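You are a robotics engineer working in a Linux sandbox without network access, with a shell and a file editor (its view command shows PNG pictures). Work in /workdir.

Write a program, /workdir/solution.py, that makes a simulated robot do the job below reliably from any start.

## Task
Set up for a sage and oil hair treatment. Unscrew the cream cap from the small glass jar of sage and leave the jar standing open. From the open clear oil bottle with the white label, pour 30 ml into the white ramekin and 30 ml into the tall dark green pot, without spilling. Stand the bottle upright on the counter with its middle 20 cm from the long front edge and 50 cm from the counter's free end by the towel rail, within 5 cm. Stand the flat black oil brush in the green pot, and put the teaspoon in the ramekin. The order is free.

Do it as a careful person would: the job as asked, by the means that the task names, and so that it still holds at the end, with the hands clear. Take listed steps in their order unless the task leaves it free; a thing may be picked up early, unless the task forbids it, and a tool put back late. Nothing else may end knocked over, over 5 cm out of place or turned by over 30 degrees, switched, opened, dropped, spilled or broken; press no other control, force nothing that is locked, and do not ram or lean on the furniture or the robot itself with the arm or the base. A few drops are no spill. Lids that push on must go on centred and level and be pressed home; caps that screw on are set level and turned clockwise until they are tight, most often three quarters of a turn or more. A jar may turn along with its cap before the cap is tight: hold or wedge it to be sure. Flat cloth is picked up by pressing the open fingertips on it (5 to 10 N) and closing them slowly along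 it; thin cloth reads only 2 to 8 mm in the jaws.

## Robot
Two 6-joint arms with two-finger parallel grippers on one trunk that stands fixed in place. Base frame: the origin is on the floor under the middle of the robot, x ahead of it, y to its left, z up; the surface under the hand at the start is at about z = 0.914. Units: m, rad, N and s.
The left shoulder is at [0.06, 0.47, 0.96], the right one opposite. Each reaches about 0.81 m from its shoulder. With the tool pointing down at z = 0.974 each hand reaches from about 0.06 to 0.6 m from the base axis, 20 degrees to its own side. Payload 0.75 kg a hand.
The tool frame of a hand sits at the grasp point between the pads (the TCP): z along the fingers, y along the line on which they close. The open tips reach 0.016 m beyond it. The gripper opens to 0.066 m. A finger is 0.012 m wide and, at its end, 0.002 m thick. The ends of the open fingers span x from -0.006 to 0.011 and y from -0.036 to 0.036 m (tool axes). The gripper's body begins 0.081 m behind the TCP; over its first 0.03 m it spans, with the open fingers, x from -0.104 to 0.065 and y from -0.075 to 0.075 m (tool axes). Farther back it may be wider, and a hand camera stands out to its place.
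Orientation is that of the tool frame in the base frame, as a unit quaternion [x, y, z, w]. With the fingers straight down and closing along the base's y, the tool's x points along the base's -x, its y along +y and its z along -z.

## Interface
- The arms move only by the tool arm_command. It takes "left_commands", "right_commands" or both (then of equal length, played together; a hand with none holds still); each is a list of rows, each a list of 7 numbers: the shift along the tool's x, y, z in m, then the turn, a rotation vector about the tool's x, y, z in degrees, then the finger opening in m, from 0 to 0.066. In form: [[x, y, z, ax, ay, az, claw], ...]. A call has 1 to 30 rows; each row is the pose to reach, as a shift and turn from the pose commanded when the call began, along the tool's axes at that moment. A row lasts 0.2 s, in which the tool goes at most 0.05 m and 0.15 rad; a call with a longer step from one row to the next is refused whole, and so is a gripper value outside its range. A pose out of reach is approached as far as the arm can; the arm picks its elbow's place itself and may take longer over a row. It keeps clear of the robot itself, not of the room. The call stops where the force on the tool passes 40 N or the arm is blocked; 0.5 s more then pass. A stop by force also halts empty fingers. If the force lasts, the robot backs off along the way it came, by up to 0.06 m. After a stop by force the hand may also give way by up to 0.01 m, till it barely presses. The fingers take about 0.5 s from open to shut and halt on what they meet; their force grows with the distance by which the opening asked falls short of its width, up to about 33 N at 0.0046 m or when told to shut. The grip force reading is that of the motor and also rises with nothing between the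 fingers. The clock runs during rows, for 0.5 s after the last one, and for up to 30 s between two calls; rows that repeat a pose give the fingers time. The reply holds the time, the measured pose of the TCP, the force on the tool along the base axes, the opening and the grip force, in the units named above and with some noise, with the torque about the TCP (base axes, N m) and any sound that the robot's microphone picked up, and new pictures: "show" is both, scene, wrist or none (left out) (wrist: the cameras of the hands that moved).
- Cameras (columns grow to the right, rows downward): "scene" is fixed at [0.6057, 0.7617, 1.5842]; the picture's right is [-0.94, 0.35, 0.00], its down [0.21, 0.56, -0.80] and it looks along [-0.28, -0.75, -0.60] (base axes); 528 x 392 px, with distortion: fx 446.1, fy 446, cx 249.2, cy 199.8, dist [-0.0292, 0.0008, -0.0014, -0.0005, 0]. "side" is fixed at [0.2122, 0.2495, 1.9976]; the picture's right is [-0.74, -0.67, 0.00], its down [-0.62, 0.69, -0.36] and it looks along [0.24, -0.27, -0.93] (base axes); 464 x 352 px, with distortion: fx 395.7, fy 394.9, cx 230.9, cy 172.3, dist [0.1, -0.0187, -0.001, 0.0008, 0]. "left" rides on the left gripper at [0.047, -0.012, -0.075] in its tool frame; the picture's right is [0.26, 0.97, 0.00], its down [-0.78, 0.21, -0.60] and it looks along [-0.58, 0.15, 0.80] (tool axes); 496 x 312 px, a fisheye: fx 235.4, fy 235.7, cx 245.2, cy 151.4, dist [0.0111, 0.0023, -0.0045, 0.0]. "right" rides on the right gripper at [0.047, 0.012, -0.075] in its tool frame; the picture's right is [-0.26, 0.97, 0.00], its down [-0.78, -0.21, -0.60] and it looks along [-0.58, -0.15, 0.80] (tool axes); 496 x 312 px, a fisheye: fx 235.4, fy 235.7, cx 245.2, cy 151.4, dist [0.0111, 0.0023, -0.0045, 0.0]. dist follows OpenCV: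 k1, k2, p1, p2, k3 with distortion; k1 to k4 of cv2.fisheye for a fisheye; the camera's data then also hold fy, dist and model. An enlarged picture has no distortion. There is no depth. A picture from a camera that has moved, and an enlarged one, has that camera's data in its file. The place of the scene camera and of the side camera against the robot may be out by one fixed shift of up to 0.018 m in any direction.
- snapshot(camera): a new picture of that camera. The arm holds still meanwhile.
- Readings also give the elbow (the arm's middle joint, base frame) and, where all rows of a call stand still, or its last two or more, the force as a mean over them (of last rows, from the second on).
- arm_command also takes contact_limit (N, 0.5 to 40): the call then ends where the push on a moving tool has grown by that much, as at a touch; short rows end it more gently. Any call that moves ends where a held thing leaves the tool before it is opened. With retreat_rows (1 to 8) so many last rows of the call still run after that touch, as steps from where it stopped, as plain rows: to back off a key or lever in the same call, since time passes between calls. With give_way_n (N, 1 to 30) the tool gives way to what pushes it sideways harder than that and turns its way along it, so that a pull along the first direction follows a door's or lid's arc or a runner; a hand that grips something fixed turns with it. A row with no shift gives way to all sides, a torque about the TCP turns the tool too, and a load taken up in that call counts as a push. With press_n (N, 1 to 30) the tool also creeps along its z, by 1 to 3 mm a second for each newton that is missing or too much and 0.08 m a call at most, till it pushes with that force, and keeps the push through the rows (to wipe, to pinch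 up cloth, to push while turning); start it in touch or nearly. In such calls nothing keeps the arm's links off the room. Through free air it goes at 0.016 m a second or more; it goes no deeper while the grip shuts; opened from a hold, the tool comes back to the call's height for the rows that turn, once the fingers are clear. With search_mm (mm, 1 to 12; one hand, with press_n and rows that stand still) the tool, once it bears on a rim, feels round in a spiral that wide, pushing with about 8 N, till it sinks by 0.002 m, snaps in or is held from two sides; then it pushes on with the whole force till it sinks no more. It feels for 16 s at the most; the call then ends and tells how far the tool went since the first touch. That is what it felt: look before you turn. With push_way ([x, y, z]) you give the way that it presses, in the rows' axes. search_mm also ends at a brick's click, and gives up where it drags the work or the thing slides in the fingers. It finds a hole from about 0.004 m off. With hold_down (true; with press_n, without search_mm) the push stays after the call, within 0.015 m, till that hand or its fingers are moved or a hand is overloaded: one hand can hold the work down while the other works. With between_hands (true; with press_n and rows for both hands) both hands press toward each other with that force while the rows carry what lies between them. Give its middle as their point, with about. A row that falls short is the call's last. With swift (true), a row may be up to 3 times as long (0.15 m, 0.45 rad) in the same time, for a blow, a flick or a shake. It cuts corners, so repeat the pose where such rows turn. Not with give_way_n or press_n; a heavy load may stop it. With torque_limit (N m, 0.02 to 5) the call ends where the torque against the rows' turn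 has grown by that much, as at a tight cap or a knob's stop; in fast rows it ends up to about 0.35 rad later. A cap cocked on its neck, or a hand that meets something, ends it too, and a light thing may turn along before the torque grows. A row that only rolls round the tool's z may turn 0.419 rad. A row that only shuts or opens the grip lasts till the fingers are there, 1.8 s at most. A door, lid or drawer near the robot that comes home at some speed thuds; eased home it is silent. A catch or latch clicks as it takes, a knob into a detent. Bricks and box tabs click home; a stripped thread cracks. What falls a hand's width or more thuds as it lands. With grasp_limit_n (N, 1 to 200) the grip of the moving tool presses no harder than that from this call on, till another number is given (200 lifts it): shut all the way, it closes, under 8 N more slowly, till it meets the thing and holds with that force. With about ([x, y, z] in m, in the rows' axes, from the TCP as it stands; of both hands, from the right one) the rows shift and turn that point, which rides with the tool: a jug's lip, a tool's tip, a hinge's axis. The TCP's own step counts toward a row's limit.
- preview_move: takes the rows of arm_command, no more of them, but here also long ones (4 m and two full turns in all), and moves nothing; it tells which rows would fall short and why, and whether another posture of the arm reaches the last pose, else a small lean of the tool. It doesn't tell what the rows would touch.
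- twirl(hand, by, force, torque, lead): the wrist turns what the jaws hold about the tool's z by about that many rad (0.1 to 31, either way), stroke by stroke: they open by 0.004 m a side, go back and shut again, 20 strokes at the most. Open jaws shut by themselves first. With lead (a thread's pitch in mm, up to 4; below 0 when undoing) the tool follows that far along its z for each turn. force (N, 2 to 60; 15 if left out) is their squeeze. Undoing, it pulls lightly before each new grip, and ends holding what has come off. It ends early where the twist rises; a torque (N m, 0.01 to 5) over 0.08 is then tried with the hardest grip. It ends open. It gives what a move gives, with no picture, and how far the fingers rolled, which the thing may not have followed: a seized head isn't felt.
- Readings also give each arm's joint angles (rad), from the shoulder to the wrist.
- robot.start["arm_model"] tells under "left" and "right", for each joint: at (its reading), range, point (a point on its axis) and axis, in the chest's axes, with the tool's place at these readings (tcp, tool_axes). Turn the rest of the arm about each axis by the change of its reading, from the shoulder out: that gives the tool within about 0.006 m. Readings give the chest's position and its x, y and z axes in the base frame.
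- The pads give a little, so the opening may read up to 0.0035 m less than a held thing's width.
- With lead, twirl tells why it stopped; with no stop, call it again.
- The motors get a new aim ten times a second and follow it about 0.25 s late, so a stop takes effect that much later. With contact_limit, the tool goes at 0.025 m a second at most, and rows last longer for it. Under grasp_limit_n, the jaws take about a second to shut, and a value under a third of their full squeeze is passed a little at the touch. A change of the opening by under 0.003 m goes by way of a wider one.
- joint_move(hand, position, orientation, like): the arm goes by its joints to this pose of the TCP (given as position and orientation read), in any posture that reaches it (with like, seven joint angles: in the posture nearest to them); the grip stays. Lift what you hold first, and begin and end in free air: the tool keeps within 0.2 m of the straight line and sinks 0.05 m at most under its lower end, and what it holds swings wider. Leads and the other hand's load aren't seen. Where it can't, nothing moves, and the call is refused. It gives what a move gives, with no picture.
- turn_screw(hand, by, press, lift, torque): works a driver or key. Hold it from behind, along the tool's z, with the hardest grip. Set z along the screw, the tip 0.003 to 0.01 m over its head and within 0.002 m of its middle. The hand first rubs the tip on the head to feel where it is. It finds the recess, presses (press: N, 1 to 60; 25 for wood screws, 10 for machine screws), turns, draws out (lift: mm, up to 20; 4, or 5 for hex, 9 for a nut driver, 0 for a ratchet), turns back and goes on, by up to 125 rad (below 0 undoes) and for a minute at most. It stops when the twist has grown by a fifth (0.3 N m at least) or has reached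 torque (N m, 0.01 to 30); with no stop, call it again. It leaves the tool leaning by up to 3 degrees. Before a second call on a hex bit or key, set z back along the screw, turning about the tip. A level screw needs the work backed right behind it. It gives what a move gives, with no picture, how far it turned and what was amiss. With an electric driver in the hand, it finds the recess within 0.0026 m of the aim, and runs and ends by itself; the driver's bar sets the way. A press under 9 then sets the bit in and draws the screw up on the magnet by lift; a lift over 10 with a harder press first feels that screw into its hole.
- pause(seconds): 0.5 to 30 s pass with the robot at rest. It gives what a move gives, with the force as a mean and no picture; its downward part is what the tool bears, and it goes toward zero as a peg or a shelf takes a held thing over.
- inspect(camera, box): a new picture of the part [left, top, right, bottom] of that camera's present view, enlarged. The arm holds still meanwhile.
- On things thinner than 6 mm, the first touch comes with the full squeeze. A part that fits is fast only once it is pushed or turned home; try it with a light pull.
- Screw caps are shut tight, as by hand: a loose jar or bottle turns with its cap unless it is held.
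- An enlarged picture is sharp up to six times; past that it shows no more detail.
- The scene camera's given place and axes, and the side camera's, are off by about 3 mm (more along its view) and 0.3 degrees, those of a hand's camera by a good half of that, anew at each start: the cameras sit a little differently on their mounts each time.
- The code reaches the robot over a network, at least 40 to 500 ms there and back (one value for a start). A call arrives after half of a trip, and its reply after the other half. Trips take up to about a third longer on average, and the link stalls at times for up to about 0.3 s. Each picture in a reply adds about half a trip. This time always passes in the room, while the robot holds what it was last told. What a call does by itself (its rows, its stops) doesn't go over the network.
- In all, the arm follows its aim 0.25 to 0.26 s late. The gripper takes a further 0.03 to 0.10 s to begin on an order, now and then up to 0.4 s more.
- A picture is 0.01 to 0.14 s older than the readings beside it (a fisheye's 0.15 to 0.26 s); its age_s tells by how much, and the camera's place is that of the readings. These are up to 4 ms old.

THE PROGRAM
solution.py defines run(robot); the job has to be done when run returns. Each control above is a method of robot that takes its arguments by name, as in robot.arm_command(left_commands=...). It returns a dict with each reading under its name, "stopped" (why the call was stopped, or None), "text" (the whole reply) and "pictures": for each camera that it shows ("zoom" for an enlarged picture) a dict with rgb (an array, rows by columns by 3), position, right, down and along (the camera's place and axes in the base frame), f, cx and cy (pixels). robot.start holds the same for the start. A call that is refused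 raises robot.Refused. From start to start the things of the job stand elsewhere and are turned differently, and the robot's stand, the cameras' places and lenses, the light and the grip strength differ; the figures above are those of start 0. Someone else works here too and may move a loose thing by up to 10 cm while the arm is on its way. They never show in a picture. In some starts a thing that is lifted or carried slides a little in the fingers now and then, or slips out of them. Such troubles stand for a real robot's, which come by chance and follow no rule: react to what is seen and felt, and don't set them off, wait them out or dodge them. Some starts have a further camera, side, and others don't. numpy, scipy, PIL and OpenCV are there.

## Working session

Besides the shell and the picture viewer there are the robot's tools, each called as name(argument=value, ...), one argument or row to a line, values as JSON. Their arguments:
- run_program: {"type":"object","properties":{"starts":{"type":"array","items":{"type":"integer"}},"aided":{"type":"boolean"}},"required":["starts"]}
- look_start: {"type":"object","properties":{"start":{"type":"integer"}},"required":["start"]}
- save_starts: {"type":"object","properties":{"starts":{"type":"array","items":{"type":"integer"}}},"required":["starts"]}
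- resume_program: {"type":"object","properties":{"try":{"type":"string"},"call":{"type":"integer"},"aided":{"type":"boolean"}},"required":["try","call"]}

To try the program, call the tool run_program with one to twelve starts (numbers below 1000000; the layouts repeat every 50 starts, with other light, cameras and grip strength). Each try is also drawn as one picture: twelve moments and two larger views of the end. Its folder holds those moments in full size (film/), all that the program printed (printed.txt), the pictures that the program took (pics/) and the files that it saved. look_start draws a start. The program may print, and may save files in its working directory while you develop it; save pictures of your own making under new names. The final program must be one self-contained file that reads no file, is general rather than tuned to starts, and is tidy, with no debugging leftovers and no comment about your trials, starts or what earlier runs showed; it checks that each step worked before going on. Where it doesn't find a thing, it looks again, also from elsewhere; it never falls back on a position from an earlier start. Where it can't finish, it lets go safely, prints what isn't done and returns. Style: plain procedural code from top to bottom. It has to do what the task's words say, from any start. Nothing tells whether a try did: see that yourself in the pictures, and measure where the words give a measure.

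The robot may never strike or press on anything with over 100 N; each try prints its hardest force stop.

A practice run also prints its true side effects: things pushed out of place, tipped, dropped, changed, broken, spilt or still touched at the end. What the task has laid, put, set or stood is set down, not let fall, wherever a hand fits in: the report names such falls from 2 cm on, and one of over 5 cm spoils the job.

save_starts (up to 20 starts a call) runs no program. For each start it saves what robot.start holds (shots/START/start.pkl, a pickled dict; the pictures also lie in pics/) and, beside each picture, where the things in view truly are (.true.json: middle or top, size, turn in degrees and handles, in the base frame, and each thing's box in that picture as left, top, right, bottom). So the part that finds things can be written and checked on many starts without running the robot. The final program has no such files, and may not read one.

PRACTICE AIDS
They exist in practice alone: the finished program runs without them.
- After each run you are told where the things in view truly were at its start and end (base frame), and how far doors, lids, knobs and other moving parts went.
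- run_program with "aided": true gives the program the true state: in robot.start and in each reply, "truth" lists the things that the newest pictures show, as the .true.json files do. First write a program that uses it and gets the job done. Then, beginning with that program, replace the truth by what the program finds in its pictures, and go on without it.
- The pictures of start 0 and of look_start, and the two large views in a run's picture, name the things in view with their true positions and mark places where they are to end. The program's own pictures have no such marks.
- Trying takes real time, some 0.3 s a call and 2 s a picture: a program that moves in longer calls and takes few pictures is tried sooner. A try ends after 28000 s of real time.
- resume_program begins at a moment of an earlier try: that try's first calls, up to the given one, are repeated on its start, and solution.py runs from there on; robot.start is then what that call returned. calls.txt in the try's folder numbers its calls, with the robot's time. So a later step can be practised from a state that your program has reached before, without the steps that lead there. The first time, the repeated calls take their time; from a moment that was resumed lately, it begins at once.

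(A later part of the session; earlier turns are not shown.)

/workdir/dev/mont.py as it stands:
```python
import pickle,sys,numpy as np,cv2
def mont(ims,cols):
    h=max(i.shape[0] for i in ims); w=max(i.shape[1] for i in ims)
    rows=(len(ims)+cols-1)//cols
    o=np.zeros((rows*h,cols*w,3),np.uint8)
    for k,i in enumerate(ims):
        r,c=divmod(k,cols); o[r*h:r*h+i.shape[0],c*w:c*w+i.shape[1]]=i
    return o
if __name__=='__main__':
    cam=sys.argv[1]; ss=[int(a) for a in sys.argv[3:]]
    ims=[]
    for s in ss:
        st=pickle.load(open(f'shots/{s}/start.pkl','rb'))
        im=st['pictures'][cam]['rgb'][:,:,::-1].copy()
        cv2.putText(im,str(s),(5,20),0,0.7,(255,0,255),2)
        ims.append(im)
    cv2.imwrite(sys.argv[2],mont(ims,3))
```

```bash
cd /workdir && cat src/c_see.py dev/dbg.py dev/common.py dev/e3.py dev/mk.sh dev/fake.py
```

```text
# ---------------------------------------------------------------- cameras and the map of the counter

MAP_CORNER, MAP_SIZE, MAP_STEP = np.array([0.15, -0.8]), (720, 1360), 0.001


def camera_pose(picture):
    pose = shift(picture["position"])
    axes = np.stack([picture["right"], picture["down"], picture["along"]], 1)
    pose[:3, :3] = Rotation.from_matrix(axes).as_matrix()
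    return pose


def project(picture, points):
    """Pixels of points in the picture, which holds its camera's true pose under "pose"."""
    local = (np.asarray(points) - picture["pose"][:3, 3]) @ picture["pose"][:3, :3]
    x, y, z = local[..., 0], local[..., 1], local[..., 2]
    k = picture.get("dist")
    if picture.get("model") == "fisheye":
        off_axis = np.hypot(x, y) + 1e-12
        angle = np.minimum(np.arctan2(off_axis, z), 1.6)
        scale = angle * np.polyval([k[3], k[2], k[1], k[0], 1], angle ** 2) / off_axis
        x, y = x * scale, y * scale
    else:
        x, y = x / np.maximum(z, 1e-3), y / np.maximum(z, 1e-3)
        if k is not None:
            r2 = np.minimum(x * x + y * y, 1.5)
            gain = 1 + r2 * (k[0] + r2 * (k[1] + r2 * k[4]))
            x, y = (x * gain + 2 * k[2] * x * y + k[3] * (r2 + 2 * x * x),
                    y * gain + 2 * k[3] * x * y + k[2] * (r2 + 2 * y * y))
    return np.stack([picture["cx"] + picture["f"] * x, picture["cy"] + picture.get("fy", picture["f"]) * y], -1)


def sample(picture, image, points):
    """The image's values at a two-dimensional array of points, and which of the points are in the picture."""
    pixels = project(picture, points).astype(np.float32)
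    height, width = image.shape[:2]
    seen = (pixels[..., 0] > 1) & (pixels[..., 0] < width - 2) & (pixels[..., 1] > 1) & (pixels[..., 1] < height - 2)
    return cv2.remap(image, pixels, None, cv2.INTER_LINEAR), seen


def pixel_size(picture, points):
    """The length on a level surface that one pixel covers at these points."""
    ray = points - picture["pose"][:3, 3]
    return (ray ** 2).sum(-1) / picture["f"] / np.maximum(-ray[..., 2], 1e-3)


def blur(image, sigma):
    return cv2.GaussianBlur(image, (0, 0), sigma)


def shrink(mask, size):
    return cv2.erode(mask.astype(np.uint8), np.ones((size, size))) > 0


def is_wood(rgb):
    red, green, blue = np.moveaxis(blur(rgb.astype(np.float32), 0.8), -1, 0)
    return (red > 75) & (blue < 0.55 * red) & (green < 0.97 * red) & (blue < 0.72 * green) & (red - blue > 60)


def grain(values, mask):
    """The fine pattern of the values inside the mask, with even contrast."""
    mask = mask.astype(np.float32)

    def mean(image, sigma):
        return blur(image * mask, sigma) / (blur(mask, sigma) + 1e-4)

    detail = (mean(values, 1.2) - mean(values, 4.8)) * mask
    return detail / np.sqrt(mean(detail ** 2, 9.6) + 0.03 ** 2)


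def map_grid(cell):
    x, y = [MAP_CORNER[i] + MAP_STEP * (np.arange(MAP_SIZE[i] // cell) * cell + (cell - 1) / 2) for i in (0, 1)]
    return np.stack([*np.meshgrid(x, y, indexing="ij"), np.full((len(x), len(y)), COUNTER)], -1)


def build_map(pictures):
    """A view of the counter from straight above; its wood grain is what the hand cameras find their place by."""
    grid = map_grid(1)
    total, weight = np.zeros(MAP_SIZE + (3,), np.float32), np.zeros(MAP_SIZE, np.float32)
    for picture in pictures:
        rgb, seen = sample(picture, picture["rgb"].astype(np.float32), grid)
        shared = seen & (weight > 0) & (rgb[..., 1] > 30)
        if shared.sum() > 2000:
            rgb *= np.median(total[shared, 1] / weight[shared] / rgb[shared, 1])
        inside = np.minimum(cv2.distanceTransform(seen.astype(np.uint8), cv2.DIST_L2, 3) / 20, 1)
        trust = (inside * (MAP_STEP / pixel_size(picture, grid)) ** 4).astype(np.float32)
        total += rgb * trust[..., None]
        weight += trust
    S.top_view = total / (weight[..., None] + 1e-12)
    S.top_seen = weight > 0
    wood = shrink(S.top_seen & is_wood(S.top_view), 5)
    wood &= (grid[..., 0] > S.edge + 0.008) & (grid[..., 1] < S.end - 0.005)
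    S.map = {}
    for cell in (4, 2, 1):
        values, mask = [cv2.resize(image, None, fx=1 / cell, fy=1 / cell, interpolation=cv2.INTER_AREA)
                        for image in (np.log(S.top_view[..., 1] + 10), wood.astype(np.float32))]
        S.map[cell] = (grain(values, mask > 0.9), mask > 0.9, map_grid(cell))


def register(picture, search=False):
    """Moves the picture's pose until its wood grain lies on the map's. Gives the match and its area in square cm."""
    source = np.dstack([np.log(picture["rgb"][..., 1] + np.float32(10)), shrink(is_wood(picture["rgb"]), 5)])
    source = source.astype(np.float32)
    height = picture["pose"][2, 3] - COUNTER
    sources = {cell: blur(source, max(0.3, 0.3 * cell * MAP_STEP * picture["f"] / height)) for cell in S.map}

    def view(pose, cell, window):
        posed, grid = dict(picture, pose=pose), S.map[cell][2][window]
        image, seen = sample(posed, sources[cell], grid)
        mask = seen & (image[..., 1] > 0.9) & (pixel_size(posed, grid) < 0.0025 + 0.0012 * cell)
        return grain(np.ascontiguousarray(image[..., 0]), mask), mask, grid

    pose = picture["pose"]
    rows, columns = np.nonzero(view(pose, 4, np.s_[:, :])[1])
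    if len(rows) < 200:
        return 0.0, 0.0
    top, left = max(rows.min() - 5, 0), max(columns.min() - 5, 0)
    bottom, right = min(rows.max() + 6, MAP_SIZE[0] // 4), min(columns.max() + 6, MAP_SIZE[1] // 4)
    windows = {cell: np.s_[top * 4 // cell:bottom * 4 // cell, left * 4 // cell:right * 4 // cell] for cell in S.map}
    reach = 14 if search else 5
    around = np.pad(S.map[4][0], reach)[top:bottom + 2 * reach, left:right + 2 * reach]
    trials = []
    for turn in zip(*combos(*[rad([-7, -3.5, 0, 3.5, 7] if search else [0])] * 3)):
        trial = shift(pose[:3, 3]) @ twist(np.r_[0, 0, 0, turn]) @ shift(-pose[:3, 3]) @ pose
        pattern = view(trial, 4, windows[4])[0]
        score = cv2.matchTemplate(around, pattern, cv2.TM_CCORR) / (norm(pattern) + 1e-6)
        best = np.array(np.unravel_index(score.argmax(), score.shape))
        trials.append((score.max(), shift(*(best - reach) * 4 * MAP_STEP, 0) @ trial))
    pose = max(trials, key=lambda trial: trial[0])[1]
    for cell, rounds in ((4, 15), (2, 6), (1, 3)):
        wanted, known = S.map[cell][0][windows[cell]], S.map[cell][1][windows[cell]]
        for _ in range(rounds):
            pattern, mask, grid = view(pose, cell, windows[cell])
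            mask = shrink(mask & known, 3)
            if mask.sum() < 100:
                return 0.0, 0.0
            slope = np.stack(np.gradient((pattern + wanted) / 2, cell * MAP_STEP), -1)[mask]
            ray = grid[mask] - pose[:3, 3]
            slope = np.c_[slope, -(slope * ray[:, :2]).sum(1) / ray[:, 2]]
            jacobian = np.c_[slope, np.cross(ray, slope)]
            residual = pattern[mask] - wanted[mask]
            weighted = jacobian.T / (1 + (residual / 0.6) ** 2)
            step = np.linalg.solve(weighted @ jacobian + np.diag([100] * 3 + [10] * 3), weighted @ residual)
            pose = shift(pose[:3, 3]) @ twist(step) @ shift(-pose[:3, 3]) @ pose
            if np.abs(step).max() < 1e-4 * cell:
                break
    picture["pose"] = pose
    return float(np.corrcoef(pattern[mask], wanted[mask])[0, 1]), mask.sum() / 100


def fixed_picture(camera, points=None):
    """A new picture of a fixed camera, enlarged round the points if any are given. None if they are out of view."""
    if points is None:
        picture = call("snapshot", camera=camera)["pictures"][camera]
    else:
        box = box_round(S.fixed[camera], points)
        if box is None:
            return None
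        picture = call("inspect", camera=camera, box=box)["pictures"]["zoom"]
    picture = dict(picture, camera=camera)
    picture["pose"] = S.fixed[camera]["pose"]
    return picture


def box_round(picture, points):
    pixels = project(picture, points).reshape(-1, 2)
    size = np.array(picture["rgb"].shape[1::-1])
    low, high = np.maximum(pixels.min(0) - 2, 0), np.minimum(pixels.max(0) + 2, size)
    return [int(v) for v in (*low, *high)] if (high - low > 12).all() else None


# ---------------------------------------------------------------- calibration of the arms

def sighting_miss(error, hand, q, pose):
    """How far (in about one standard deviation) the arm model with these errors is from a pose seen by the camera."""
    model = links(SHOULDER[hand] + error[6:], q + error[:6])[2]
    turn = Rotation.from_matrix(np.swapaxes(model[..., :3, :3], -1, -2) @ pose[..., :3, :3]).as_rotvec()
    return np.concatenate([(pose[..., :3, 3] - model[..., :3, 3]) / 0.0015, turn / rad(0.4)], -1)


ERROR_SPREAD = np.r_[rad([1.5, 1.0, 1.0, 4.0, 3.0, 3.0]), 0.004, 0.004, 0.004]


def calibrate(hand):
    """Fits the arm's joint offsets to all its sightings; the newest counts most."""
    q, poses, trust = [np.array(column) for column in zip(*S.sightings[hand])]
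    trust = trust * np.r_[np.ones(len(q) - 1), 3.0]
    spread = ERROR_SPREAD * np.r_[np.ones(6), np.full(3, 1 if S.map_placed else 4)]

    def misses(error):
        return np.r_[(sighting_miss(error, hand, q, poses) * trust[:, None]).ravel(), error / spread]

    S.error[hand] = least_squares(misses, S.error[hand], x_scale=spread, loss="soft_l1", f_scale=2).x


def hand_picture(hand):
    """A new picture of a hand's camera. Where it shows enough wood, it also improves the arm's calibration."""
    picture = dict(call("snapshot", camera=hand)["pictures"][hand], camera=hand)
    mount = inv(read_pose(hand)) @ camera_pose(picture)
    expected = tool_pose(hand) @ mount
    rough = len(S.sightings[hand]) < 4
    for search in (False, True)[not S.sightings[hand]:1 + rough]:
        picture["pose"] = expected
        match, area = register(picture, search)
        jump = untwist(inv(expected) @ picture["pose"])
        plausible = rough or (norm(jump[:3]) < 0.015 and norm(jump[3:]) < rad(3))
        if match > 0.75 and area > 60 and plausible:
            S.sightings[hand].append((joints(hand), picture["pose"] @ inv(mount), min(1.0, np.sqrt(area / 400))))
            calibrate(hand)
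            break
    else:
        picture["pose"] = expected
    picture["mount"] = mount
    return picture


def place_map(pictures):
    """Shifts, turns and scales the map, with the cameras and sightings that go with it, into the robot's frame."""
    middle = np.array([0.5, 0.0, COUNTER])

    def moved(x, pose):
        out = spin(2, x[2]) @ shift(-middle) @ pose
        out[..., :3, 3] = out[..., :3, 3] * (1 + x[3]) + middle + [x[0], x[1], 0]
        return out

    data = {hand: [np.array(column) for column in zip(*S.sightings[hand])] for hand in HANDS}
    spread = np.r_[0.012, 0.012, rad(0.4), 0.012, ERROR_SPREAD, ERROR_SPREAD]

    def misses(x):
        parts = [sighting_miss(error, hand, data[hand][0], moved(x, data[hand][1])) * data[hand][2][:, None]
                 for hand, error in zip(HANDS, x[4:].reshape(2, -1))]
        return np.r_[np.concatenate(parts).ravel(), x / spread]

    x = least_squares(misses, np.zeros(len(spread)), x_scale=spread, loss="soft_l1", f_scale=2).x
    for hand, error in zip(HANDS, x[4:].reshape(2, -1)):
        S.error[hand] = error
        S.sightings[hand] = [(q, moved(x, pose), trust) for q, pose, trust in S.sightings[hand]]
    for picture in pictures:
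        picture["pose"] = moved(x, picture["pose"])
    S.edge, S.end = moved(x, shift(S.edge, S.end, COUNTER))[:2, 3]
    S.map_placed = True
    return x


# ======== debugging layer (not part of the final program)
import pickle, time as _time
LOG=[]; TXT=[]
def say(*a):
    TXT.append(f"[{len(LOG)} t={S.reply['clock']:.0f}] "+' '.join(np.array2string(x,precision=4,suppress_small=True,max_line_width=200) if isinstance(x,np.ndarray) else (f'{x:.4g}' if isinstance(x,float) else str(x)) for x in a))
_call=call
def call(control,**arguments):
    r=_call(control,**arguments)
    LOG.append(dict(control=control,args=arguments,r=r))
    if control not in('snapshot','inspect'):
        ex=[l for l in r['text'].split('\n') if not l.startswith(('left_','right_','chest','clock','stops so far')) and 'allow' not in l]
        if ex: say('REPLY',control,' | '.join(ex)[:400])
    if r.get('truth'): S.truth.update({t['name']:t for t in r['truth']})
    return r
PICS=[]
_hp=hand_picture; _reg=register; _fp=fixed_picture
def register(picture,search=False):
    a=picture['pose']; m=_reg(picture,search); j=untwist(inv(a)@picture['pose'])
    say('  reg',picture.get('camera'),search,round(m[0],2),int(m[1]),(j[:3]*1000).round(1),np.degrees(j[3:]).round(1)); return m
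def hand_picture(hand):
    p=_hp(hand); p['n']=len(LOG); p['q']={h:joints(h) for h in HANDS}; p['tool']={h:tool_pose(h) for h in HANDS}; PICS.append(p); return p
def fixed_picture(camera,points=None):
    p=_fp(camera,points)
    if p is not None: p['n']=len(LOG); p['q']={h:joints(h) for h in HANDS}; p['tool']={h:tool_pose(h) for h in HANDS}; PICS.append(p)
    return p
def dump():
    st={k:v for k,v in S.__dict__.items() if k not in('robot','map')}
    log=[dict(e,r={k:v for k,v in e['r'].items() if k!='pictures'}) for e in LOG]
    pickle.dump(dict(start=S.robot.start,log=log,pics=PICS,S=st),open('log.pkl','wb'))
    open('trace.txt','w').write('\n'.join(TXT)+'\n')
def guarded(f,robot):
    import traceback
    S.truth={t['name']:t for t in robot.start.get('truth',[])}
    t0=_time.time()
    try: f(robot)
    except Exception:
        TXT.append(traceback.format_exc()); print(traceback.format_exc()[-600:])
    TXT.append(f'real {_time.time()-t0:.0f} cpu {_time.process_time():.0f}')
    dump()

TN={'jar':'sage jar','bottle':'coconut oil bottle','ramekin':'oil dish','pot':'brush pot','brush':'oil brush','spoon':'teaspoon','cap':'spice jar lid'}
DIM={'jar':(.023,.099),'bottle':(.024,.14),'ramekin':(.045,.046),'pot':(.033,.1),'cap':(.023,.016)}
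def posts(name):
    x,y,yaw=S.place[name]
    if name in DIM: return [(x,y,*DIM[name])]
    L={'brush':.09,'spoon':.06}[name]
    return [(x+d*np.cos(yaw),y+d*np.sin(yaw),.016,.014) for d in np.linspace(-L,L,6)]
def from_truth(names=('jar','bottle','ramekin','pot','brush','spoon')):
    for n in names:
        t=S.truth[TN[n]]; S.place[n]=np.array([*t['centre'][:2],rad(t['yaw'])])
def heading(hand,p): return np.arctan2(p[1]-SHOULDER[hand][1],p[0]-SHOULDER[hand][0])
def start(robot):
    S.robot=robot; S.reply=robot.start; S.command={}; S.pull={}; S.claw={h:OPEN for h in HANDS}
    S.error={h:np.zeros(9) for h in HANDS}; S.sightings={h:[] for h in HANDS}; S.map_placed=False; S.place={}
    for h in HANDS: restart_command(h); S.pull[h]*=0
    S.fixed={c:dict(p,camera=c,pose=camera_pose(p)) for c,p in robot.start['pictures'].items() if c not in HANDS}
    c=S.truth['counter front']['top']; S.edge=c[0]-.135; S.end=c[1]+.78
    from_truth()
    cam='side'; pics=[]
    for x in (S.edge+.08,S.edge+.3):
        for y in (-.42,-.1,.22):
            p=fixed_picture(cam,[[x+a,y+b,COUNTER] for a in(-.12,.12) for b in (-.17,.17)])
            if p: pics.append(p)
    pics.append(S.fixed[cam])
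    build_map(pics); register(S.fixed['scene'],False)
    views=[]
    for h in HANDS:
        sg=1 if h=='left' else -1
        for x,y,z,dy,pitch,roll in ((.33,.22,1.12,0,90,0),(.42,.1,1.12,0,80,0),(.48,.08,1.16,-30,30,-90),(.45,.16,1.16,30,30,90),(.4,.16,1.16,0,45,150)):
            p=np.array([x,sg*y,z]); T=shift(p)@aim(heading(h,p)+rad(dy)*sg,rad(pitch),rad(roll)*-sg)
            o=postures(h,T); q=o[strain(o).argmin()]
            say(h,np.degrees(q).round(),strain(o))
            travel(h,q,tolerance=.05); views.append(hand_picture(h))
        travel(h,READY,tolerance=.05)
    x=place_map(pics+views+[S.fixed['scene']]); say('map',x[:4],np.degrees(x[4:10]).round(1),x[10:13],np.degrees(x[13:19]).round(1),x[19:])
    build_map(pics)
    c=S.truth['counter front']['top']; S.edge=c[0]-.135; S.end=c[1]+.78
def miss(h,T): 
    m=tool_pose(h); return ((m[:3,3]-T[:3,3])*1000).round(1),np.degrees(untwist(inv(T)@m)[3:]).round(2)
def around(c,r,z0,z1): return [[c[0]+a,c[1]+b,z] for a in(-r,r) for b in(-r,r) for z in(z0,z1)]
def hand_zoom(h,box):
    z=dict(call('inspect',camera=h,box=box)['pictures']['zoom'],camera=h); z['pose']=tool_pose(h)@inv(read_pose(h))@camera_pose(z); z['n']=len(LOG); z['tool']={k:tool_pose(k) for k in HANDS}; PICS.append(z); return z
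def bottle_balls(G):
    P=np.array([(0,0,z,r) for z,r in ((.02,.027),(.05,.026),(.085,.026),(.128,.014))]); P[:,:3]=apply(inv(G),P[:,:3]); return P
def main(robot):
    start(robot); h='right'
    b=S.place['bottle']; B=shift(b[0],b[1],COUNTER)
    yaw,pitch=combos(heading(h,b)+rad(np.arange(-70,71,10)),rad([22,28]))
    G=shift(0,0,.06)@aim(yaw,pitch)@shift(0,0,.006)
    q=postures(h,B@G); q2=postures(h,B@G@shift(0,0,-.07))
    room=np.minimum(clearance(h,q,OPEN,skip=('bottle',)),clearance(h,q2,OPEN))
    cost=strain(q)+strain(q2)+np.maximum(0,.025-room)*200+.3*np.abs(yaw-heading(h,b))+pitch+5*(yaw<heading(h,b))
    i,k=np.unravel_index(np.nanargmin(cost),cost.shape); say('grasp',cost[i,k],room[i,k],np.degrees(q[i,k]).round(),np.degrees(pitch[k]))
    G=G[k]; travel(h,q2[i,k],tolerance=.0015); say(*miss(h,B@G@shift(0,0,-.07))); hand_picture(h)
    from_truth(); say(S.place['bottle'],b); b=S.place['bottle']; B=shift(b[0],b[1],COUNTER)
    glide(h,B@G@shift(0,0,-.07))
    glide(h,B@G,tolerance=None); say('in',*miss(h,B@G)); settle(h,nearest(postures(h,B@G),joints(h))); say('in',*miss(h,B@G)); hand_picture(h)
    say('gap',fingers(h,0),S.reply[h+'_finger_force'],*miss(h,B@G)); hand_picture(h)
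    G=inv(B)@tool_pose(h); del S.place['bottle']; load=bottle_balls(G); up=inv(G)[:3,2]
    glide(h,shift(0,0,.03)@tool_pose(h),tolerance=.003); hand_picture(h); say('lifted',S.reply[h+'_finger_gap'],S.truth[TN['bottle']])
    r=S.place['ramekin']; 
    yaw,pp=combos(heading(h,r)+rad(np.arange(-60,61,10)),rad([15,20,25,30]))
    rolls=rad(np.arange(0,125,2.))
    T=aim(yaw[:,None],pp[:,None],rolls); Bo=T@inv(G); tilt=np.arccos(Bo[...,2,2])
    kk=np.abs(tilt-rad(80)).argmin(1); Bk=Bo[np.arange(len(yaw)),kk]; mouth=apply(Bk,[[0,0,.14]])[:,0]
    P=np.r_[r[:2],COUNTER+.046+.045]-mouth; T=shift(P)[:,None]@T
    q=postures(h,T[:,0]); Q=q[:,:,None]+rolls[::5,None]*[0,0,0,0,0,1]
    room=clearance(h,Q,.046,load).min(-1); cost=strain(Q).max(-1)+np.maximum(0,.02-room)*200+.2*np.abs(q-joints(h)).sum(-1)
    i,k=np.unravel_index(np.nanargmin(cost),cost.shape); q=q[i,k]; say('pour',cost[i,k],room[i,k],np.degrees(q).round(),np.degrees(pp[k]))
    travel(h,q,load=load,upright=up,speed=.1,tolerance=.0015)
    def tiltnow(q=None): return np.degrees(np.arccos((tool_pose(h,q)@inv(G))[2,2]))
    def roll_to(t,rate):
        q=joints(h); qs=q+np.outer(rad(np.arange(-130,130,.05)),[0,0,0,0,0,1]); qs=qs[(qs[:,5]>=q0[5]-.01)&(qs[:,5]<q0[5]+2.3)]
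        g=qs[np.abs(np.degrees(np.arccos((tool_pose(h,qs)@inv(G))[:,2,2]))-t).argmin()]
        n=int(abs(g[5]-q[5])/rad(rate)/.2)+1; follow(h,list(np.linspace(q,g,n+1)[1:]))
    q0=joints(h)
    # left hand watches
    mid=(tool_pose(h)[:3,3]+np.r_[r[:2],COUNTER+.08])/2
    hand_picture(h); fixed_picture('scene',around(mid,.07,COUNTER,COUNTER+.15))
    roll_to(60,25); say('tilt',tiltnow(),S.truth[TN['bottle']]); hand_picture(h)
    for t in (72,76,78,80,82,84,86):
        roll_to(t,5); say('tilt',tiltnow()); 
        hand_picture(h); fixed_picture('scene',around(mid,.07,COUNTER,COUNTER+.13)); say(S.truth[TN['bottle']])
        call('pause',seconds=3); fixed_picture('side',around(r,.045,COUNTER,COUNTER+.05)); say('tilt',tiltnow())
    hand_picture(h)
    roll_to(0,25); hand_picture(h); hand_zoom(h,[130,60,370,300]); fixed_picture('scene',around(mid,.07,COUNTER,COUNTER+.15)); fixed_picture('scene',around(r,.045,COUNTER,COUNTER+.05))
    say(S.truth)
def run(robot): guarded(main,robot)
#!/bin/bash
cd /workdir; cat src/a_geom.py src/b_move.py src/c_see.py dev/dbg.py dev/common.py dev/$1.py > solution.py; python3 -m py_compile solution.py; date
# kinematic stand-in for the robot: catches crashes in the logic
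import sys,pickle,json,numpy as np,importlib.util
spec=importlib.util.spec_from_file_location('sol','/workdir/solution.py'); M=importlib.util.module_from_spec(spec); spec.loader.exec_module(M)
class Fake:
    class Refused(Exception): pass
    def __init__(s,n):
        s.start=pickle.load(open(f'/workdir/shots/{n}/start.pkl','rb')); s.start['truth']=json.load(open(f'/workdir/shots/{n}/pics/000_scene.true.json'))['things']
        s.r={k:v for k,v in s.start.items() if k not in('pictures','arm_model')}; s.r['text']=''
        s.q={h:np.array(s.r[h+'_joint angles'])[[0,1,3,4,5,6]]*M.JOINT_SIGN[h] for h in M.HANDS}
    def arm_command(s,**kw):
        for h in M.HANDS:
            rows=kw.get(h+'_commands')
            if not rows: continue
            assert len(rows)<=30
            T0=M.links(M.SHOULDER[h],s.q[h])[2]; P=T0
            for row in rows:
                T=T0@M.twist(np.r_[row[:3],np.radians(row[3:6])]); d=M.untwist(M.inv(P)@T); P=T
                assert M.norm(d[:3])<=.05 and M.norm(d[3:])<=.15,d
                s.q[h]=M.nearest(M.solve_links(M.SHOULDER[h],T),s.q[h]); assert not np.isnan(s.q[h]).any()
            s.r=dict(s.r); q=s.q[h]*M.JOINT_SIGN[h]; s.r[h+'_joint angles']=[q[0],q[1],0,*q[2:]]; s.r[h+'_position']=T[:3,3]; s.r[h+'_orientation']=M.Rotation.from_matrix(T[:3,:3]).as_quat()
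            s.r[h+'_finger_gap']=rows[-1][6] or .045; s.r['clock']+=.2*len(rows)+.5
        return s.r
    def pause(s,seconds): return s.r
    def twirl(s,**kw): return s.r
    def snapshot(s,camera): return dict(text='',pictures={camera:s.start['pictures'][camera]})
    def inspect(s,camera,box): return dict(text='',pictures={'zoom':s.start['pictures'][camera]})
if __name__=='__main__':
    import os; os.chdir('/workdir/v')
    def reg(p,search=False): return .9,500
    M._reg=reg
    hp=M.hand_picture
    def hand_picture(h):
        p=dict(M.S.robot.start['pictures'][h],camera=h); p['pose']=M.tool_pose(h); M.S.sightings[h].append((M.joints(h),M.tool_pose(h),1.)); return p
    M.hand_picture=hand_picture
    M.run(Fake(int(sys.argv[1]))); print(open('trace.txt').read()[:int(sys.argv[2]) if len(sys.argv)>2 else 3000])
```

```bash
cd /workdir && sed -i "s/if not l.startswith(('left_','right_','chest','clock','stops so far')) and 'allow' not in l\]/if l.strip() and not l.startswith(('left_','right_','chest','clock','stops so far')) and 'allow' not in l]/" dev/dbg.py && sed -i 's/(.42,.1,1.12,0,80,0)/(.42,.12,1.12,0,65,0)/' dev/common.py && dev/mk.sh e3 && python3 dev/fake.py 0 2500 | cut -c1-200
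```

```text
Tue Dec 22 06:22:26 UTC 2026
[6 t=0]   reg scene False 0.9 500 [0. 0. 0.] [-0.  0.  0.]
[6 t=0] right [ 43.   3.  75.  -0. 102.  -0.] [0.0044    inf]
[7 t=3] right [44. 13. 65.  0. 77. -0.] [ 0. inf]
[8 t=5] right [  31.   15.   71.   46.   53. -146.] [0.     0.1471]
[9 t=10] right [ 52.  -0.  90. -50.  51. 153.] [0.0132 0.1328]
[11 t=20] right [ 42.  -7.  90.  -0.  52. 150.] [0.0001    inf]
[13 t=27] left [-43.   3.  75.   0. 102.   0.] [0.0044    inf]
[14 t=30] left [-44.  13.  65.  -0.  77.   0.] [ 0. inf]
[15 t=32] left [-31.  15.  71. -46.  53. 146.] [0.     0.1471]
[16 t=37] left [ -52.   -0.   90.   50.   51. -153.] [0.0132 0.1328]
[18 t=47] left [ -42.   -7.   90.    0.   52. -150.] [0.0001    inf]
[20 t=55] map [0. 0. 0. 0.] [0. 0. 0. 0. 0. 0.] [0. 0. 0.] [0. 0. 0. 0. 0. 0.] [0. 0. 0.]
[20 t=55] grasp 2.374 0.01556 [ 30.   9. 122.  -0. -20.  -0.] 22
[27 t=63] [  0.3   2.1 -11.5] [-0.21  1.28  0.03]
[27 t=63] [ 0.503 -0.215  0.925] [ 0.503 -0.215  0.925]
[35 t=71] in [ 4.3  2.5 -4.7] [-0.    0.13 -0.  ]
[41 t=76] in [ 4.3  2.5 -6.9] [-0.    0.38 -0.  ]
[42 t=76] gap 0.045 0.1 [ 4.3  2.5 -6.9] [-0.    0.38 -0.  ]
[49 t=83] lifted 0.045 {'name': 'coconut oil bottle', 'centre': [0.503, -0.215, 0.984], 'size': [0.048, 0.048, 0.14], 'yaw': 53.0, 'tilt': 0, 'foot_top_z': [0.914, 1.054], 'box': [138, 136, 162, 189]}
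[49 t=83] pour 4.786 0.001255 [ 39.  29.  82.  68.  51. -94.] 30
[58 t=96] tilt 60.17 {'name': 'coconut oil bottle', 'centre': [0.503, -0.215, 0.984], 'size': [0.048, 0.048, 0.14], 'yaw': 53.0, 'tilt': 0, 'foot_top_z': [0.914, 1.054], 'box': [138, 136, 162, 189]}
[59 t=100] tilt 72.01
[60 t=100] {'name': 'coconut oil bottle', 'centre': [0.503, -0.215, 0.984], 'size': [0.048, 0.048, 0.14], 'yaw': 53.0, 'tilt': 0, 'foot_top_z': [0.914, 1.054], 'box': [138, 136, 162, 189]}
[62 t=100] tilt 72.01
[63 t=101] tilt 76
[64 t=101] {'name': 'coconut oil bottle', 'centre': [0.503, -0.215, 0.984], 'size': [0.048, 0.048, 0.14], 'yaw': 53.0, 'tilt': 0, 'foot_top_z': [0.914, 1.054], 'box': [138, 136, 162, 189]}
[66 t=101] tilt 76
[67 t=103] tilt 77.99
[68 t=103] {'name': 'coconut oil bottle', 'centre': [0.503, -0.215, 0.984], 'size': [0.048, 0.048, 0.14], 'yaw': 53.0, 'tilt': 0, 'foot_top_z': [0.914, 1.054], 'box': [138, 136, 162, 189]}
[70 t=103] tilt 77.99
[71 t=104] tilt 80.01
[72 t=104] {'name': 'coconut oil bottle', 'centre': [0.503, -0.215, 0.984], 'size': [0.048, 0.048, 0.14], 'yaw': 53.0, 'tilt': 0, 'foot_top_z': [0.914, 1.054], 'box': [138, 136, 162, 189]}
[74 t=104] tilt 80.01
```

View /workdir/start0/pics/000_side.png

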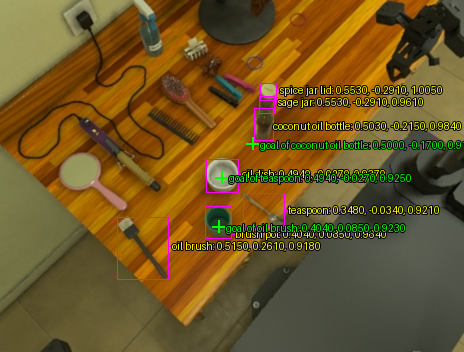

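View /workdir/start0/pics/000_scene.png

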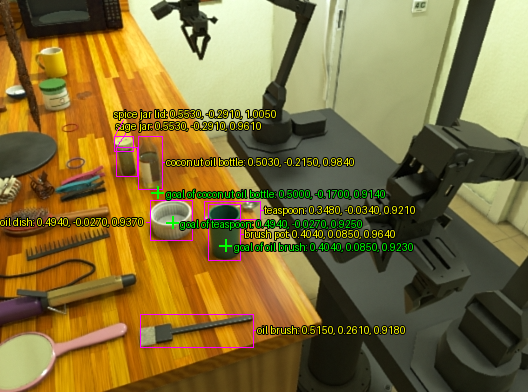

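run_program(
  starts=[0,3],
  aided=true,
)

```text
start 0: the program ran to its end; ended at 143 s after 97 calls; force stops 0; side effects: oil bottle is still touched; picture: runs/008_start0/film.png
truly, at the start (base frame, m): sage jar middle [0.553, -0.291, 0.961], turned 159.0 degrees; coconut oil bottle middle [0.503, -0.215, 0.984], turned 53.0 degrees; oil dish middle [0.494, -0.027, 0.937], turned -139.0 degrees; brush pot middle [0.404, 0.085, 0.964], turned -174.0 degrees; counter front top [0.435, -0.45, 0.914], turned -180.0 degrees; oil brush middle [0.515, 0.261, 0.918], turned -8.0 degrees; teaspoon middle [0.348, -0.034, 0.921], turned -179.0 degrees; spice jar lid middle [0.553, -0.291, 1.005], turned 159.0 degrees
truly, at the end (base frame, m): sage jar middle [0.553, -0.291, 0.961], turned 159.0 degrees; coconut oil bottle middle [0.427, 0.006, 1.014], turned 108.0 degrees; oil dish middle [0.494, -0.027, 0.937], turned -139.0 degrees; brush pot middle [0.404, 0.085, 0.964], turned -174.0 degrees; counter front top [0.435, -0.45, 0.914], turned -180.0 degrees; oil brush middle [0.515, 0.261, 0.918], turned -8.0 degrees; teaspoon middle [0.348, -0.034, 0.921], turned -179.0 degrees; wide-tooth comb middle [0.72, -0.055, 0.916], turned 6.0 degrees; spice jar lid middle [0.553, -0.291, 1.005], turned 159.0 degrees; curling iron clamp middle [0.738, 0.12, 0.956], turned to -0.0 degrees (shut 0.0, open 24.0); black clip lever middle [0.675, -0.23, 0.929], turned to -0.0 degrees (shut 0.0, open 34.0); sectioning clip middle [0.675, -0.23, 0.922], turned -175.0 degrees; teal clip lever middle [0.685, -0.265, 0.929], turned to -0.0 degrees (shut 0.0, open 34.0); sectioning clip middle [0.685, -0.265, 0.922], turned 176.0 degrees; hairbrush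 middle [0.74, -0.14, 0.933], turned -4.0 degrees; curling iron middle [0.769, 0.12, 0.932], turned 180.0 degrees
truly, parts that move: black clip lever turns from 0 (shut) to 34 (open) degrees: -0 at the start, -0 to -0 on the way, -0 at the end; pink clip lever turns from 0 (shut) to 34 (open) degrees: -0 at the start, -0 to -0 on the way, -0 at the end; teal clip lever turns from 0 (shut) to 34 (open) degrees: -0 at the start, -0 to -0 on the way, -0 at the end; curling iron clamp turns from 0 (shut) to 24 (open) degrees: -0 at the start, -0 to -0 on the way, -0 at the end; brown claw clip wing turns from 0 (shut) to 58 (open) degrees: -0 at the start, -0 to -0 on the way, -0 at the end

start 3: the program ran to its end; ended at 157 s after 100 calls; force stops 0; side effects: oil bottle is still touched; picture: runs/008_start3/film.png
truly, at the start (base frame, m): sage jar middle [0.559, -0.31, 0.961], turned -1.0 degrees; coconut oil bottle middle [0.543, -0.194, 0.984], turned 64.0 degrees; oil dish middle [0.598, -0.019, 0.937], turned -166.0 degrees; brush pot middle [0.598, 0.219, 0.964], turned -21.0 degrees; counter front top [0.485, -0.45, 0.914], turned -180.0 degrees; oil brush middle [0.465, 0.187, 0.918], turned 89.0 degrees; teaspoon middle [0.403, -0.072, 0.921], turned -11.0 degrees; spice jar lid middle [0.559, -0.31, 1.005], turned -1.0 degrees
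truly, at the end (base frame, m): sage jar middle [0.559, -0.31, 0.961], turned -1.0 degrees; coconut oil bottle middle [0.552, 0.052, 1.014], turned 84.0 degrees; oil dish middle [0.598, -0.019, 0.937], turned -166.0 degrees; brush pot middle [0.598, 0.219, 0.964], turned -21.0 degrees; counter front top [0.485, -0.45, 0.914], turned -180.0 degrees; oil brush middle [0.465, 0.187, 0.918], turned 89.0 degrees; teaspoon middle [0.403, -0.072, 0.921], turned -11.0 degrees; curling iron clamp middle [0.788, 0.12, 0.956], turned to -0.0 degrees (shut 0.0, open 24.0); wide-tooth comb middle [0.77, -0.055, 0.916], turned 6.0 degrees; curling iron middle [0.819, 0.12, 0.932], turned 180.0 degrees; hand mirror middle [0.8, 0.225, 0.92], turned 3.0 degrees; black clip lever middle [0.725, -0.23, 0.929], turned to -0.0 degrees (shut 0.0, open 34.0); hairbrush middle [0.79, -0.14, 0.933], turned -4.0 degrees; sectioning clip middle [0.725, -0.23, 0.922], turned -175.0 degrees; second end chest drawer middle [0.594, 0.051, 0.64], slid to 0.0 (shut 0.0, open 0.455); spice jar lid middle [0.559, -0.31, 1.005], turned -1.0 degrees
truly, parts that move: black clip lever turns from 0 (shut) to 34 (open) degrees: -0 at the start, -0 to -0 on the way, -0 at the end; pink clip lever turns from 0 (shut) to 34 (open) degrees: -0 at the start, -0 to -0 on the way, -0 at the end; teal clip lever turns from 0 (shut) to 34 (open) degrees: -0 at the start, -0 to -0 on the way, -0 at the end; top end chest drawer slides from 0 (shut) to 455 (open) mm: 0 at the start, 0 to 0 on the way, 0 at the end; curling iron clamp turns from 0 (shut) to 24 (open) degrees: -0 at the start, -0 to -0 on the way, -0 at the end; brown claw clip wing turns from 0 (shut) to 58 (open) degrees: -0 at the start, -0 to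 -0 on the way, -0 at the end; second end chest drawer slides from 0 (shut) to 455 (open) mm: 0 at the start, 0 to 0 on the way, 0 at the end
```

```bash
cd /workdir && cut -c1-230 runs/008_start0/trace.txt | grep -v "^\[.*{'name'" | head -90; ls runs/008_start0/pics | wc -l
```

```text
[6 t=0]   reg scene False 0.89 1255 [-1.3  5.1  0.6] [0.1 0.1 0.1]
[6 t=0] right [ 43.   3.  75.  -0. 102.  -0.] [0.0044    inf]
[8 t=5]   reg right True 0.9 1397 [-2.9 -1.5  1.5] [-1.1  0.3  0.4]
[8 t=5] right [45. 14. 64. -0. 79.  0.] [ 0. inf]
[10 t=8]   reg right False 0.8 873 [ 1.   2.1 -2.9] [ 0.7 -0.2 -0.4]
[10 t=8] right [  32.   15.   70.   46.   53. -146.] [0.     0.1479]
[12 t=14]   reg right False 0.93 344 [-0.1 -0.3  1.2] [ 0.9 -0.5 -0.5]
[12 t=14] right [ 52.   0.  90. -50.  52. 152.] [0.0067 0.1355]
[15 t=24]   reg right False 0.82 966 [0.5 1.3 1.5] [ 0.5  0.  -0.9]
[15 t=24] right [ 43.  -7.  90.  -0.  53. 151.] [0.0025    inf]
[17 t=27]   reg right False 0.85 1718 [ 0.8 -0.1 -0.1] [0.1 0.2 0. ]
[18 t=33] left [-43.   3.  75.   0. 102.   0.] [0.0044    inf]
[20 t=36]   reg left True 0.92 808 [11.7  3.2 -2.4] [ 1.4 -4.2  0. ]
[20 t=36] left [-47.  13.  66.   5.  76.  -4.] [ 0. inf]
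[22 t=39]   reg left False 0.9 1048 [0.3 0.  0. ] [0.2 0.  0.5]
[22 t=39] left [-34.  14.  72. -42.  50. 143.] [0.     0.1613]
[24 t=45]   reg left False 0.89 317 [3.2 0.2 3.5] [-0.5  0.5  0.4]
[24 t=45] left [ -55.   -0.   91.   55.   52. -156.] [0.0653 0.1167]
[27 t=55]   reg left False 0.87 741 [ 3.5 -0.8 -1. ] [-0.5 -0.4  1.3]
[27 t=55] left [ -45.   -8.   91.    5.   50. -155.] [0.0455    inf]
[29 t=58]   reg left False 0.92 1369 [ 2.5  0.2 -0.2] [-0.1 -0.4  0. ]
[30 t=64] map [-0.0058 -0.0006  0.004  -0.0027] [ 0.1 -0.9  0.8 -0.  -0.8 -0.3] [-0.0015 -0.0016 -0.0022] [ 1.  -0.5  0.4 -3.7  1.   2.8] [0.0022 0.0017 0.0007]
[30 t=64] grasp 2.469 0.01556 [ 30.  10. 121.   0. -18.   0.] 22
[32 t=69] [ 1.2  0.6 -0.3] [-0.23 -0.18  0.26]
[33 t=69]   reg right False 0.52 108 [-20.5   1.4  -2.9] [-0.9  1.8  0.9]
[33 t=69] [ 0.503 -0.215  0.925] [ 0.503 -0.215  0.925]
[36 t=74] in [-1.5  1.3  0.9] [0.09 0.06 0.28]
[42 t=79] in [-0.4 -0.8  0.3] [ 0.09 -0.18 -0.14]
[43 t=79]   reg right False 0.02 95 [ -9.6 -17.9  27.6] [-0.4  6.   2.3]
[44 t=81] gap 0.0434 32.9 [-0.7 -0.7 -0.1] [ 0.04 -0.06 -0.13]
[45 t=81]   reg right False 0.08 121 [-16.8 -13.   27.5] [2.  7.4 1.9]
[48 t=84]   reg right False 0.21 178 [ 16.4  24.4 -14.6] [ 3.  -1.2  1.3]
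[48 t=84] pour 5.438 -0.002101 [ 41.  28.  87.  80.  41. -99.] 25
[53 t=93]   reg right False 0.14 170 [ -4.6 -18.   63.3] [2.8 1.8 4.7]
[56 t=97]   reg right False -0.02 53 [-31.3 -17.1  44. ] [-6.   6.9 -3. ]
[57 t=101] tilt 72.23
[58 t=101]   reg right False 0.03 173 [14.4 13.  -9.2] [ 0.1 -1.6  3.2]
[61 t=105] tilt 72.15
[62 t=106] tilt 76.21
[63 t=106]   reg right False 0.02 187 [21.9 13.7 -9.5] [ 0.3 -3.2 -0.1]
[66 t=110] tilt 76.34
[67 t=112] tilt 77.84
[68 t=112]   reg right False 0.04 141 [-13.4  25.3  -5.5] [1.5 3.3 3.1]
[71 t=116] tilt 77.81
[72 t=117] tilt 79.98
[73 t=117]   reg right False 0.27 229 [0.7 0.1 1.9] [-0.8 -1.3 -1. ]
[76 t=121] tilt 79.93
[77 t=123] tilt 81.76
[78 t=123]   reg right False 0.01 272 [ 14.9  22.7 -14.9] [ 0.9 -2.7 -0.5]
[81 t=127] tilt 81.93
[82 t=128] tilt 84.19
[83 t=128]   reg right False 0.03 376 [  7.3   8.4 -51.5] [ 3.5 -3.5 -1.1]
[86 t=132] tilt 84.05
[87 t=134] tilt 85.9
[88 t=134]   reg right False 0.26 280 [ 0.7 -2.3  4.6] [-0.4 -0.7 -0.7]
[91 t=138] tilt 85.9
[92 t=138]   reg right False 0.34 215 [ 2.7 -3.4  5.7] [-1.3 -1.9 -1. ]
[94 t=143]   reg right False 0.15 42 [-21.1 -68.1  74.7] [-8.4 11.1 -2.8]
real 662 cpu 10
106
```

View /workdir/runs/008_start0/film.png

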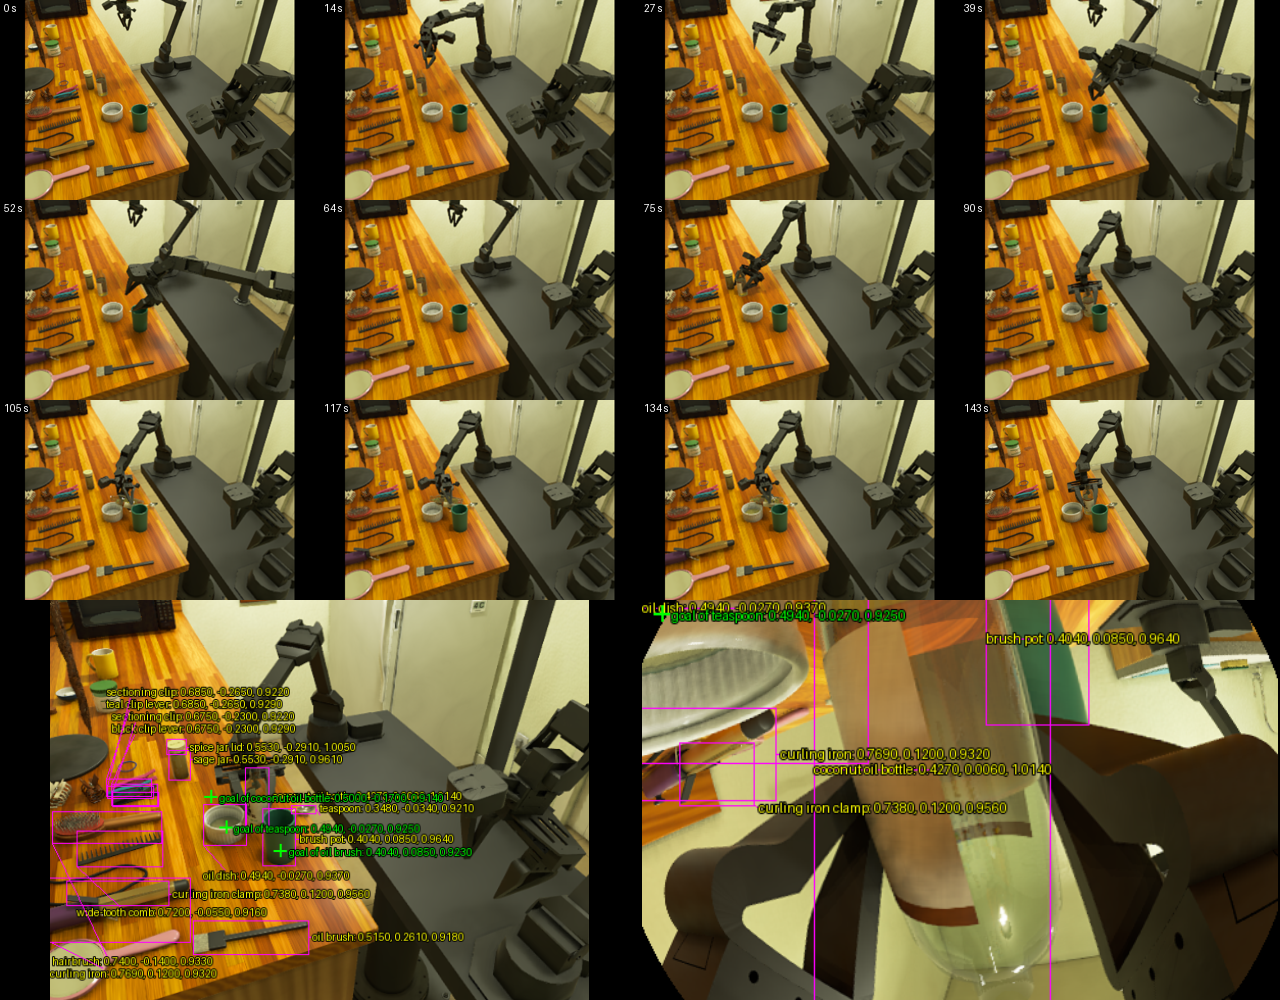

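```bash
cd /workdir && ls runs/008_start0/pics | grep png | tr '\n' ' '; cat dev/m.py; cd runs/008_start0/pics; python3 ../../../dev/m.py ../../../v/a.png 3 $(ls *_right.png | tail -14 | head -12)
```

```text
000_left.png 000_right.png 000_scene.png 000_side.png 001_zoom.png 002_zoom.png 003_zoom.png 004_zoom.png 005_zoom.png 006_zoom.png 008_right.png 011_right.png 014_right.png 018_right.png 021_right.png 025_left.png 028_left.png 031_left.png 035_left.png 038_left.png 044_right.png 055_right.png 058_right.png 061_right.png 067_right.png 068_zoom.png 071_right.png 073_right.png 074_zoom.png 077_zoom.png 079_right.png 080_zoom.png 083_zoom.png 085_right.png 086_zoom.png 088_zoom.png 091_right.png 092_zoom.png 094_zoom.png 096_right.png 097_zoom.png 100_zoom.png 102_right.png 103_zoom.png 105_zoom.png 108_right.png 109_zoom.png 111_zoom.png 112_right.png 115_right.png 116_zoom.png 117_zoom.png 118_zoom.png import sys,cv2,numpy as np
sys.path.insert(0,'/workdir/dev')
from mont import mont
out=sys.argv[1]; cols=int(sys.argv[2]); 
ims=[]
for f in sys.argv[3:]:
    im=cv2.imread(f); cv2.putText(im,f.split('/')[-1][:-4],(3,12),0,0.45,(255,0,255),1); ims.append(im)
cv2.imwrite(out,mont(ims,cols))
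```

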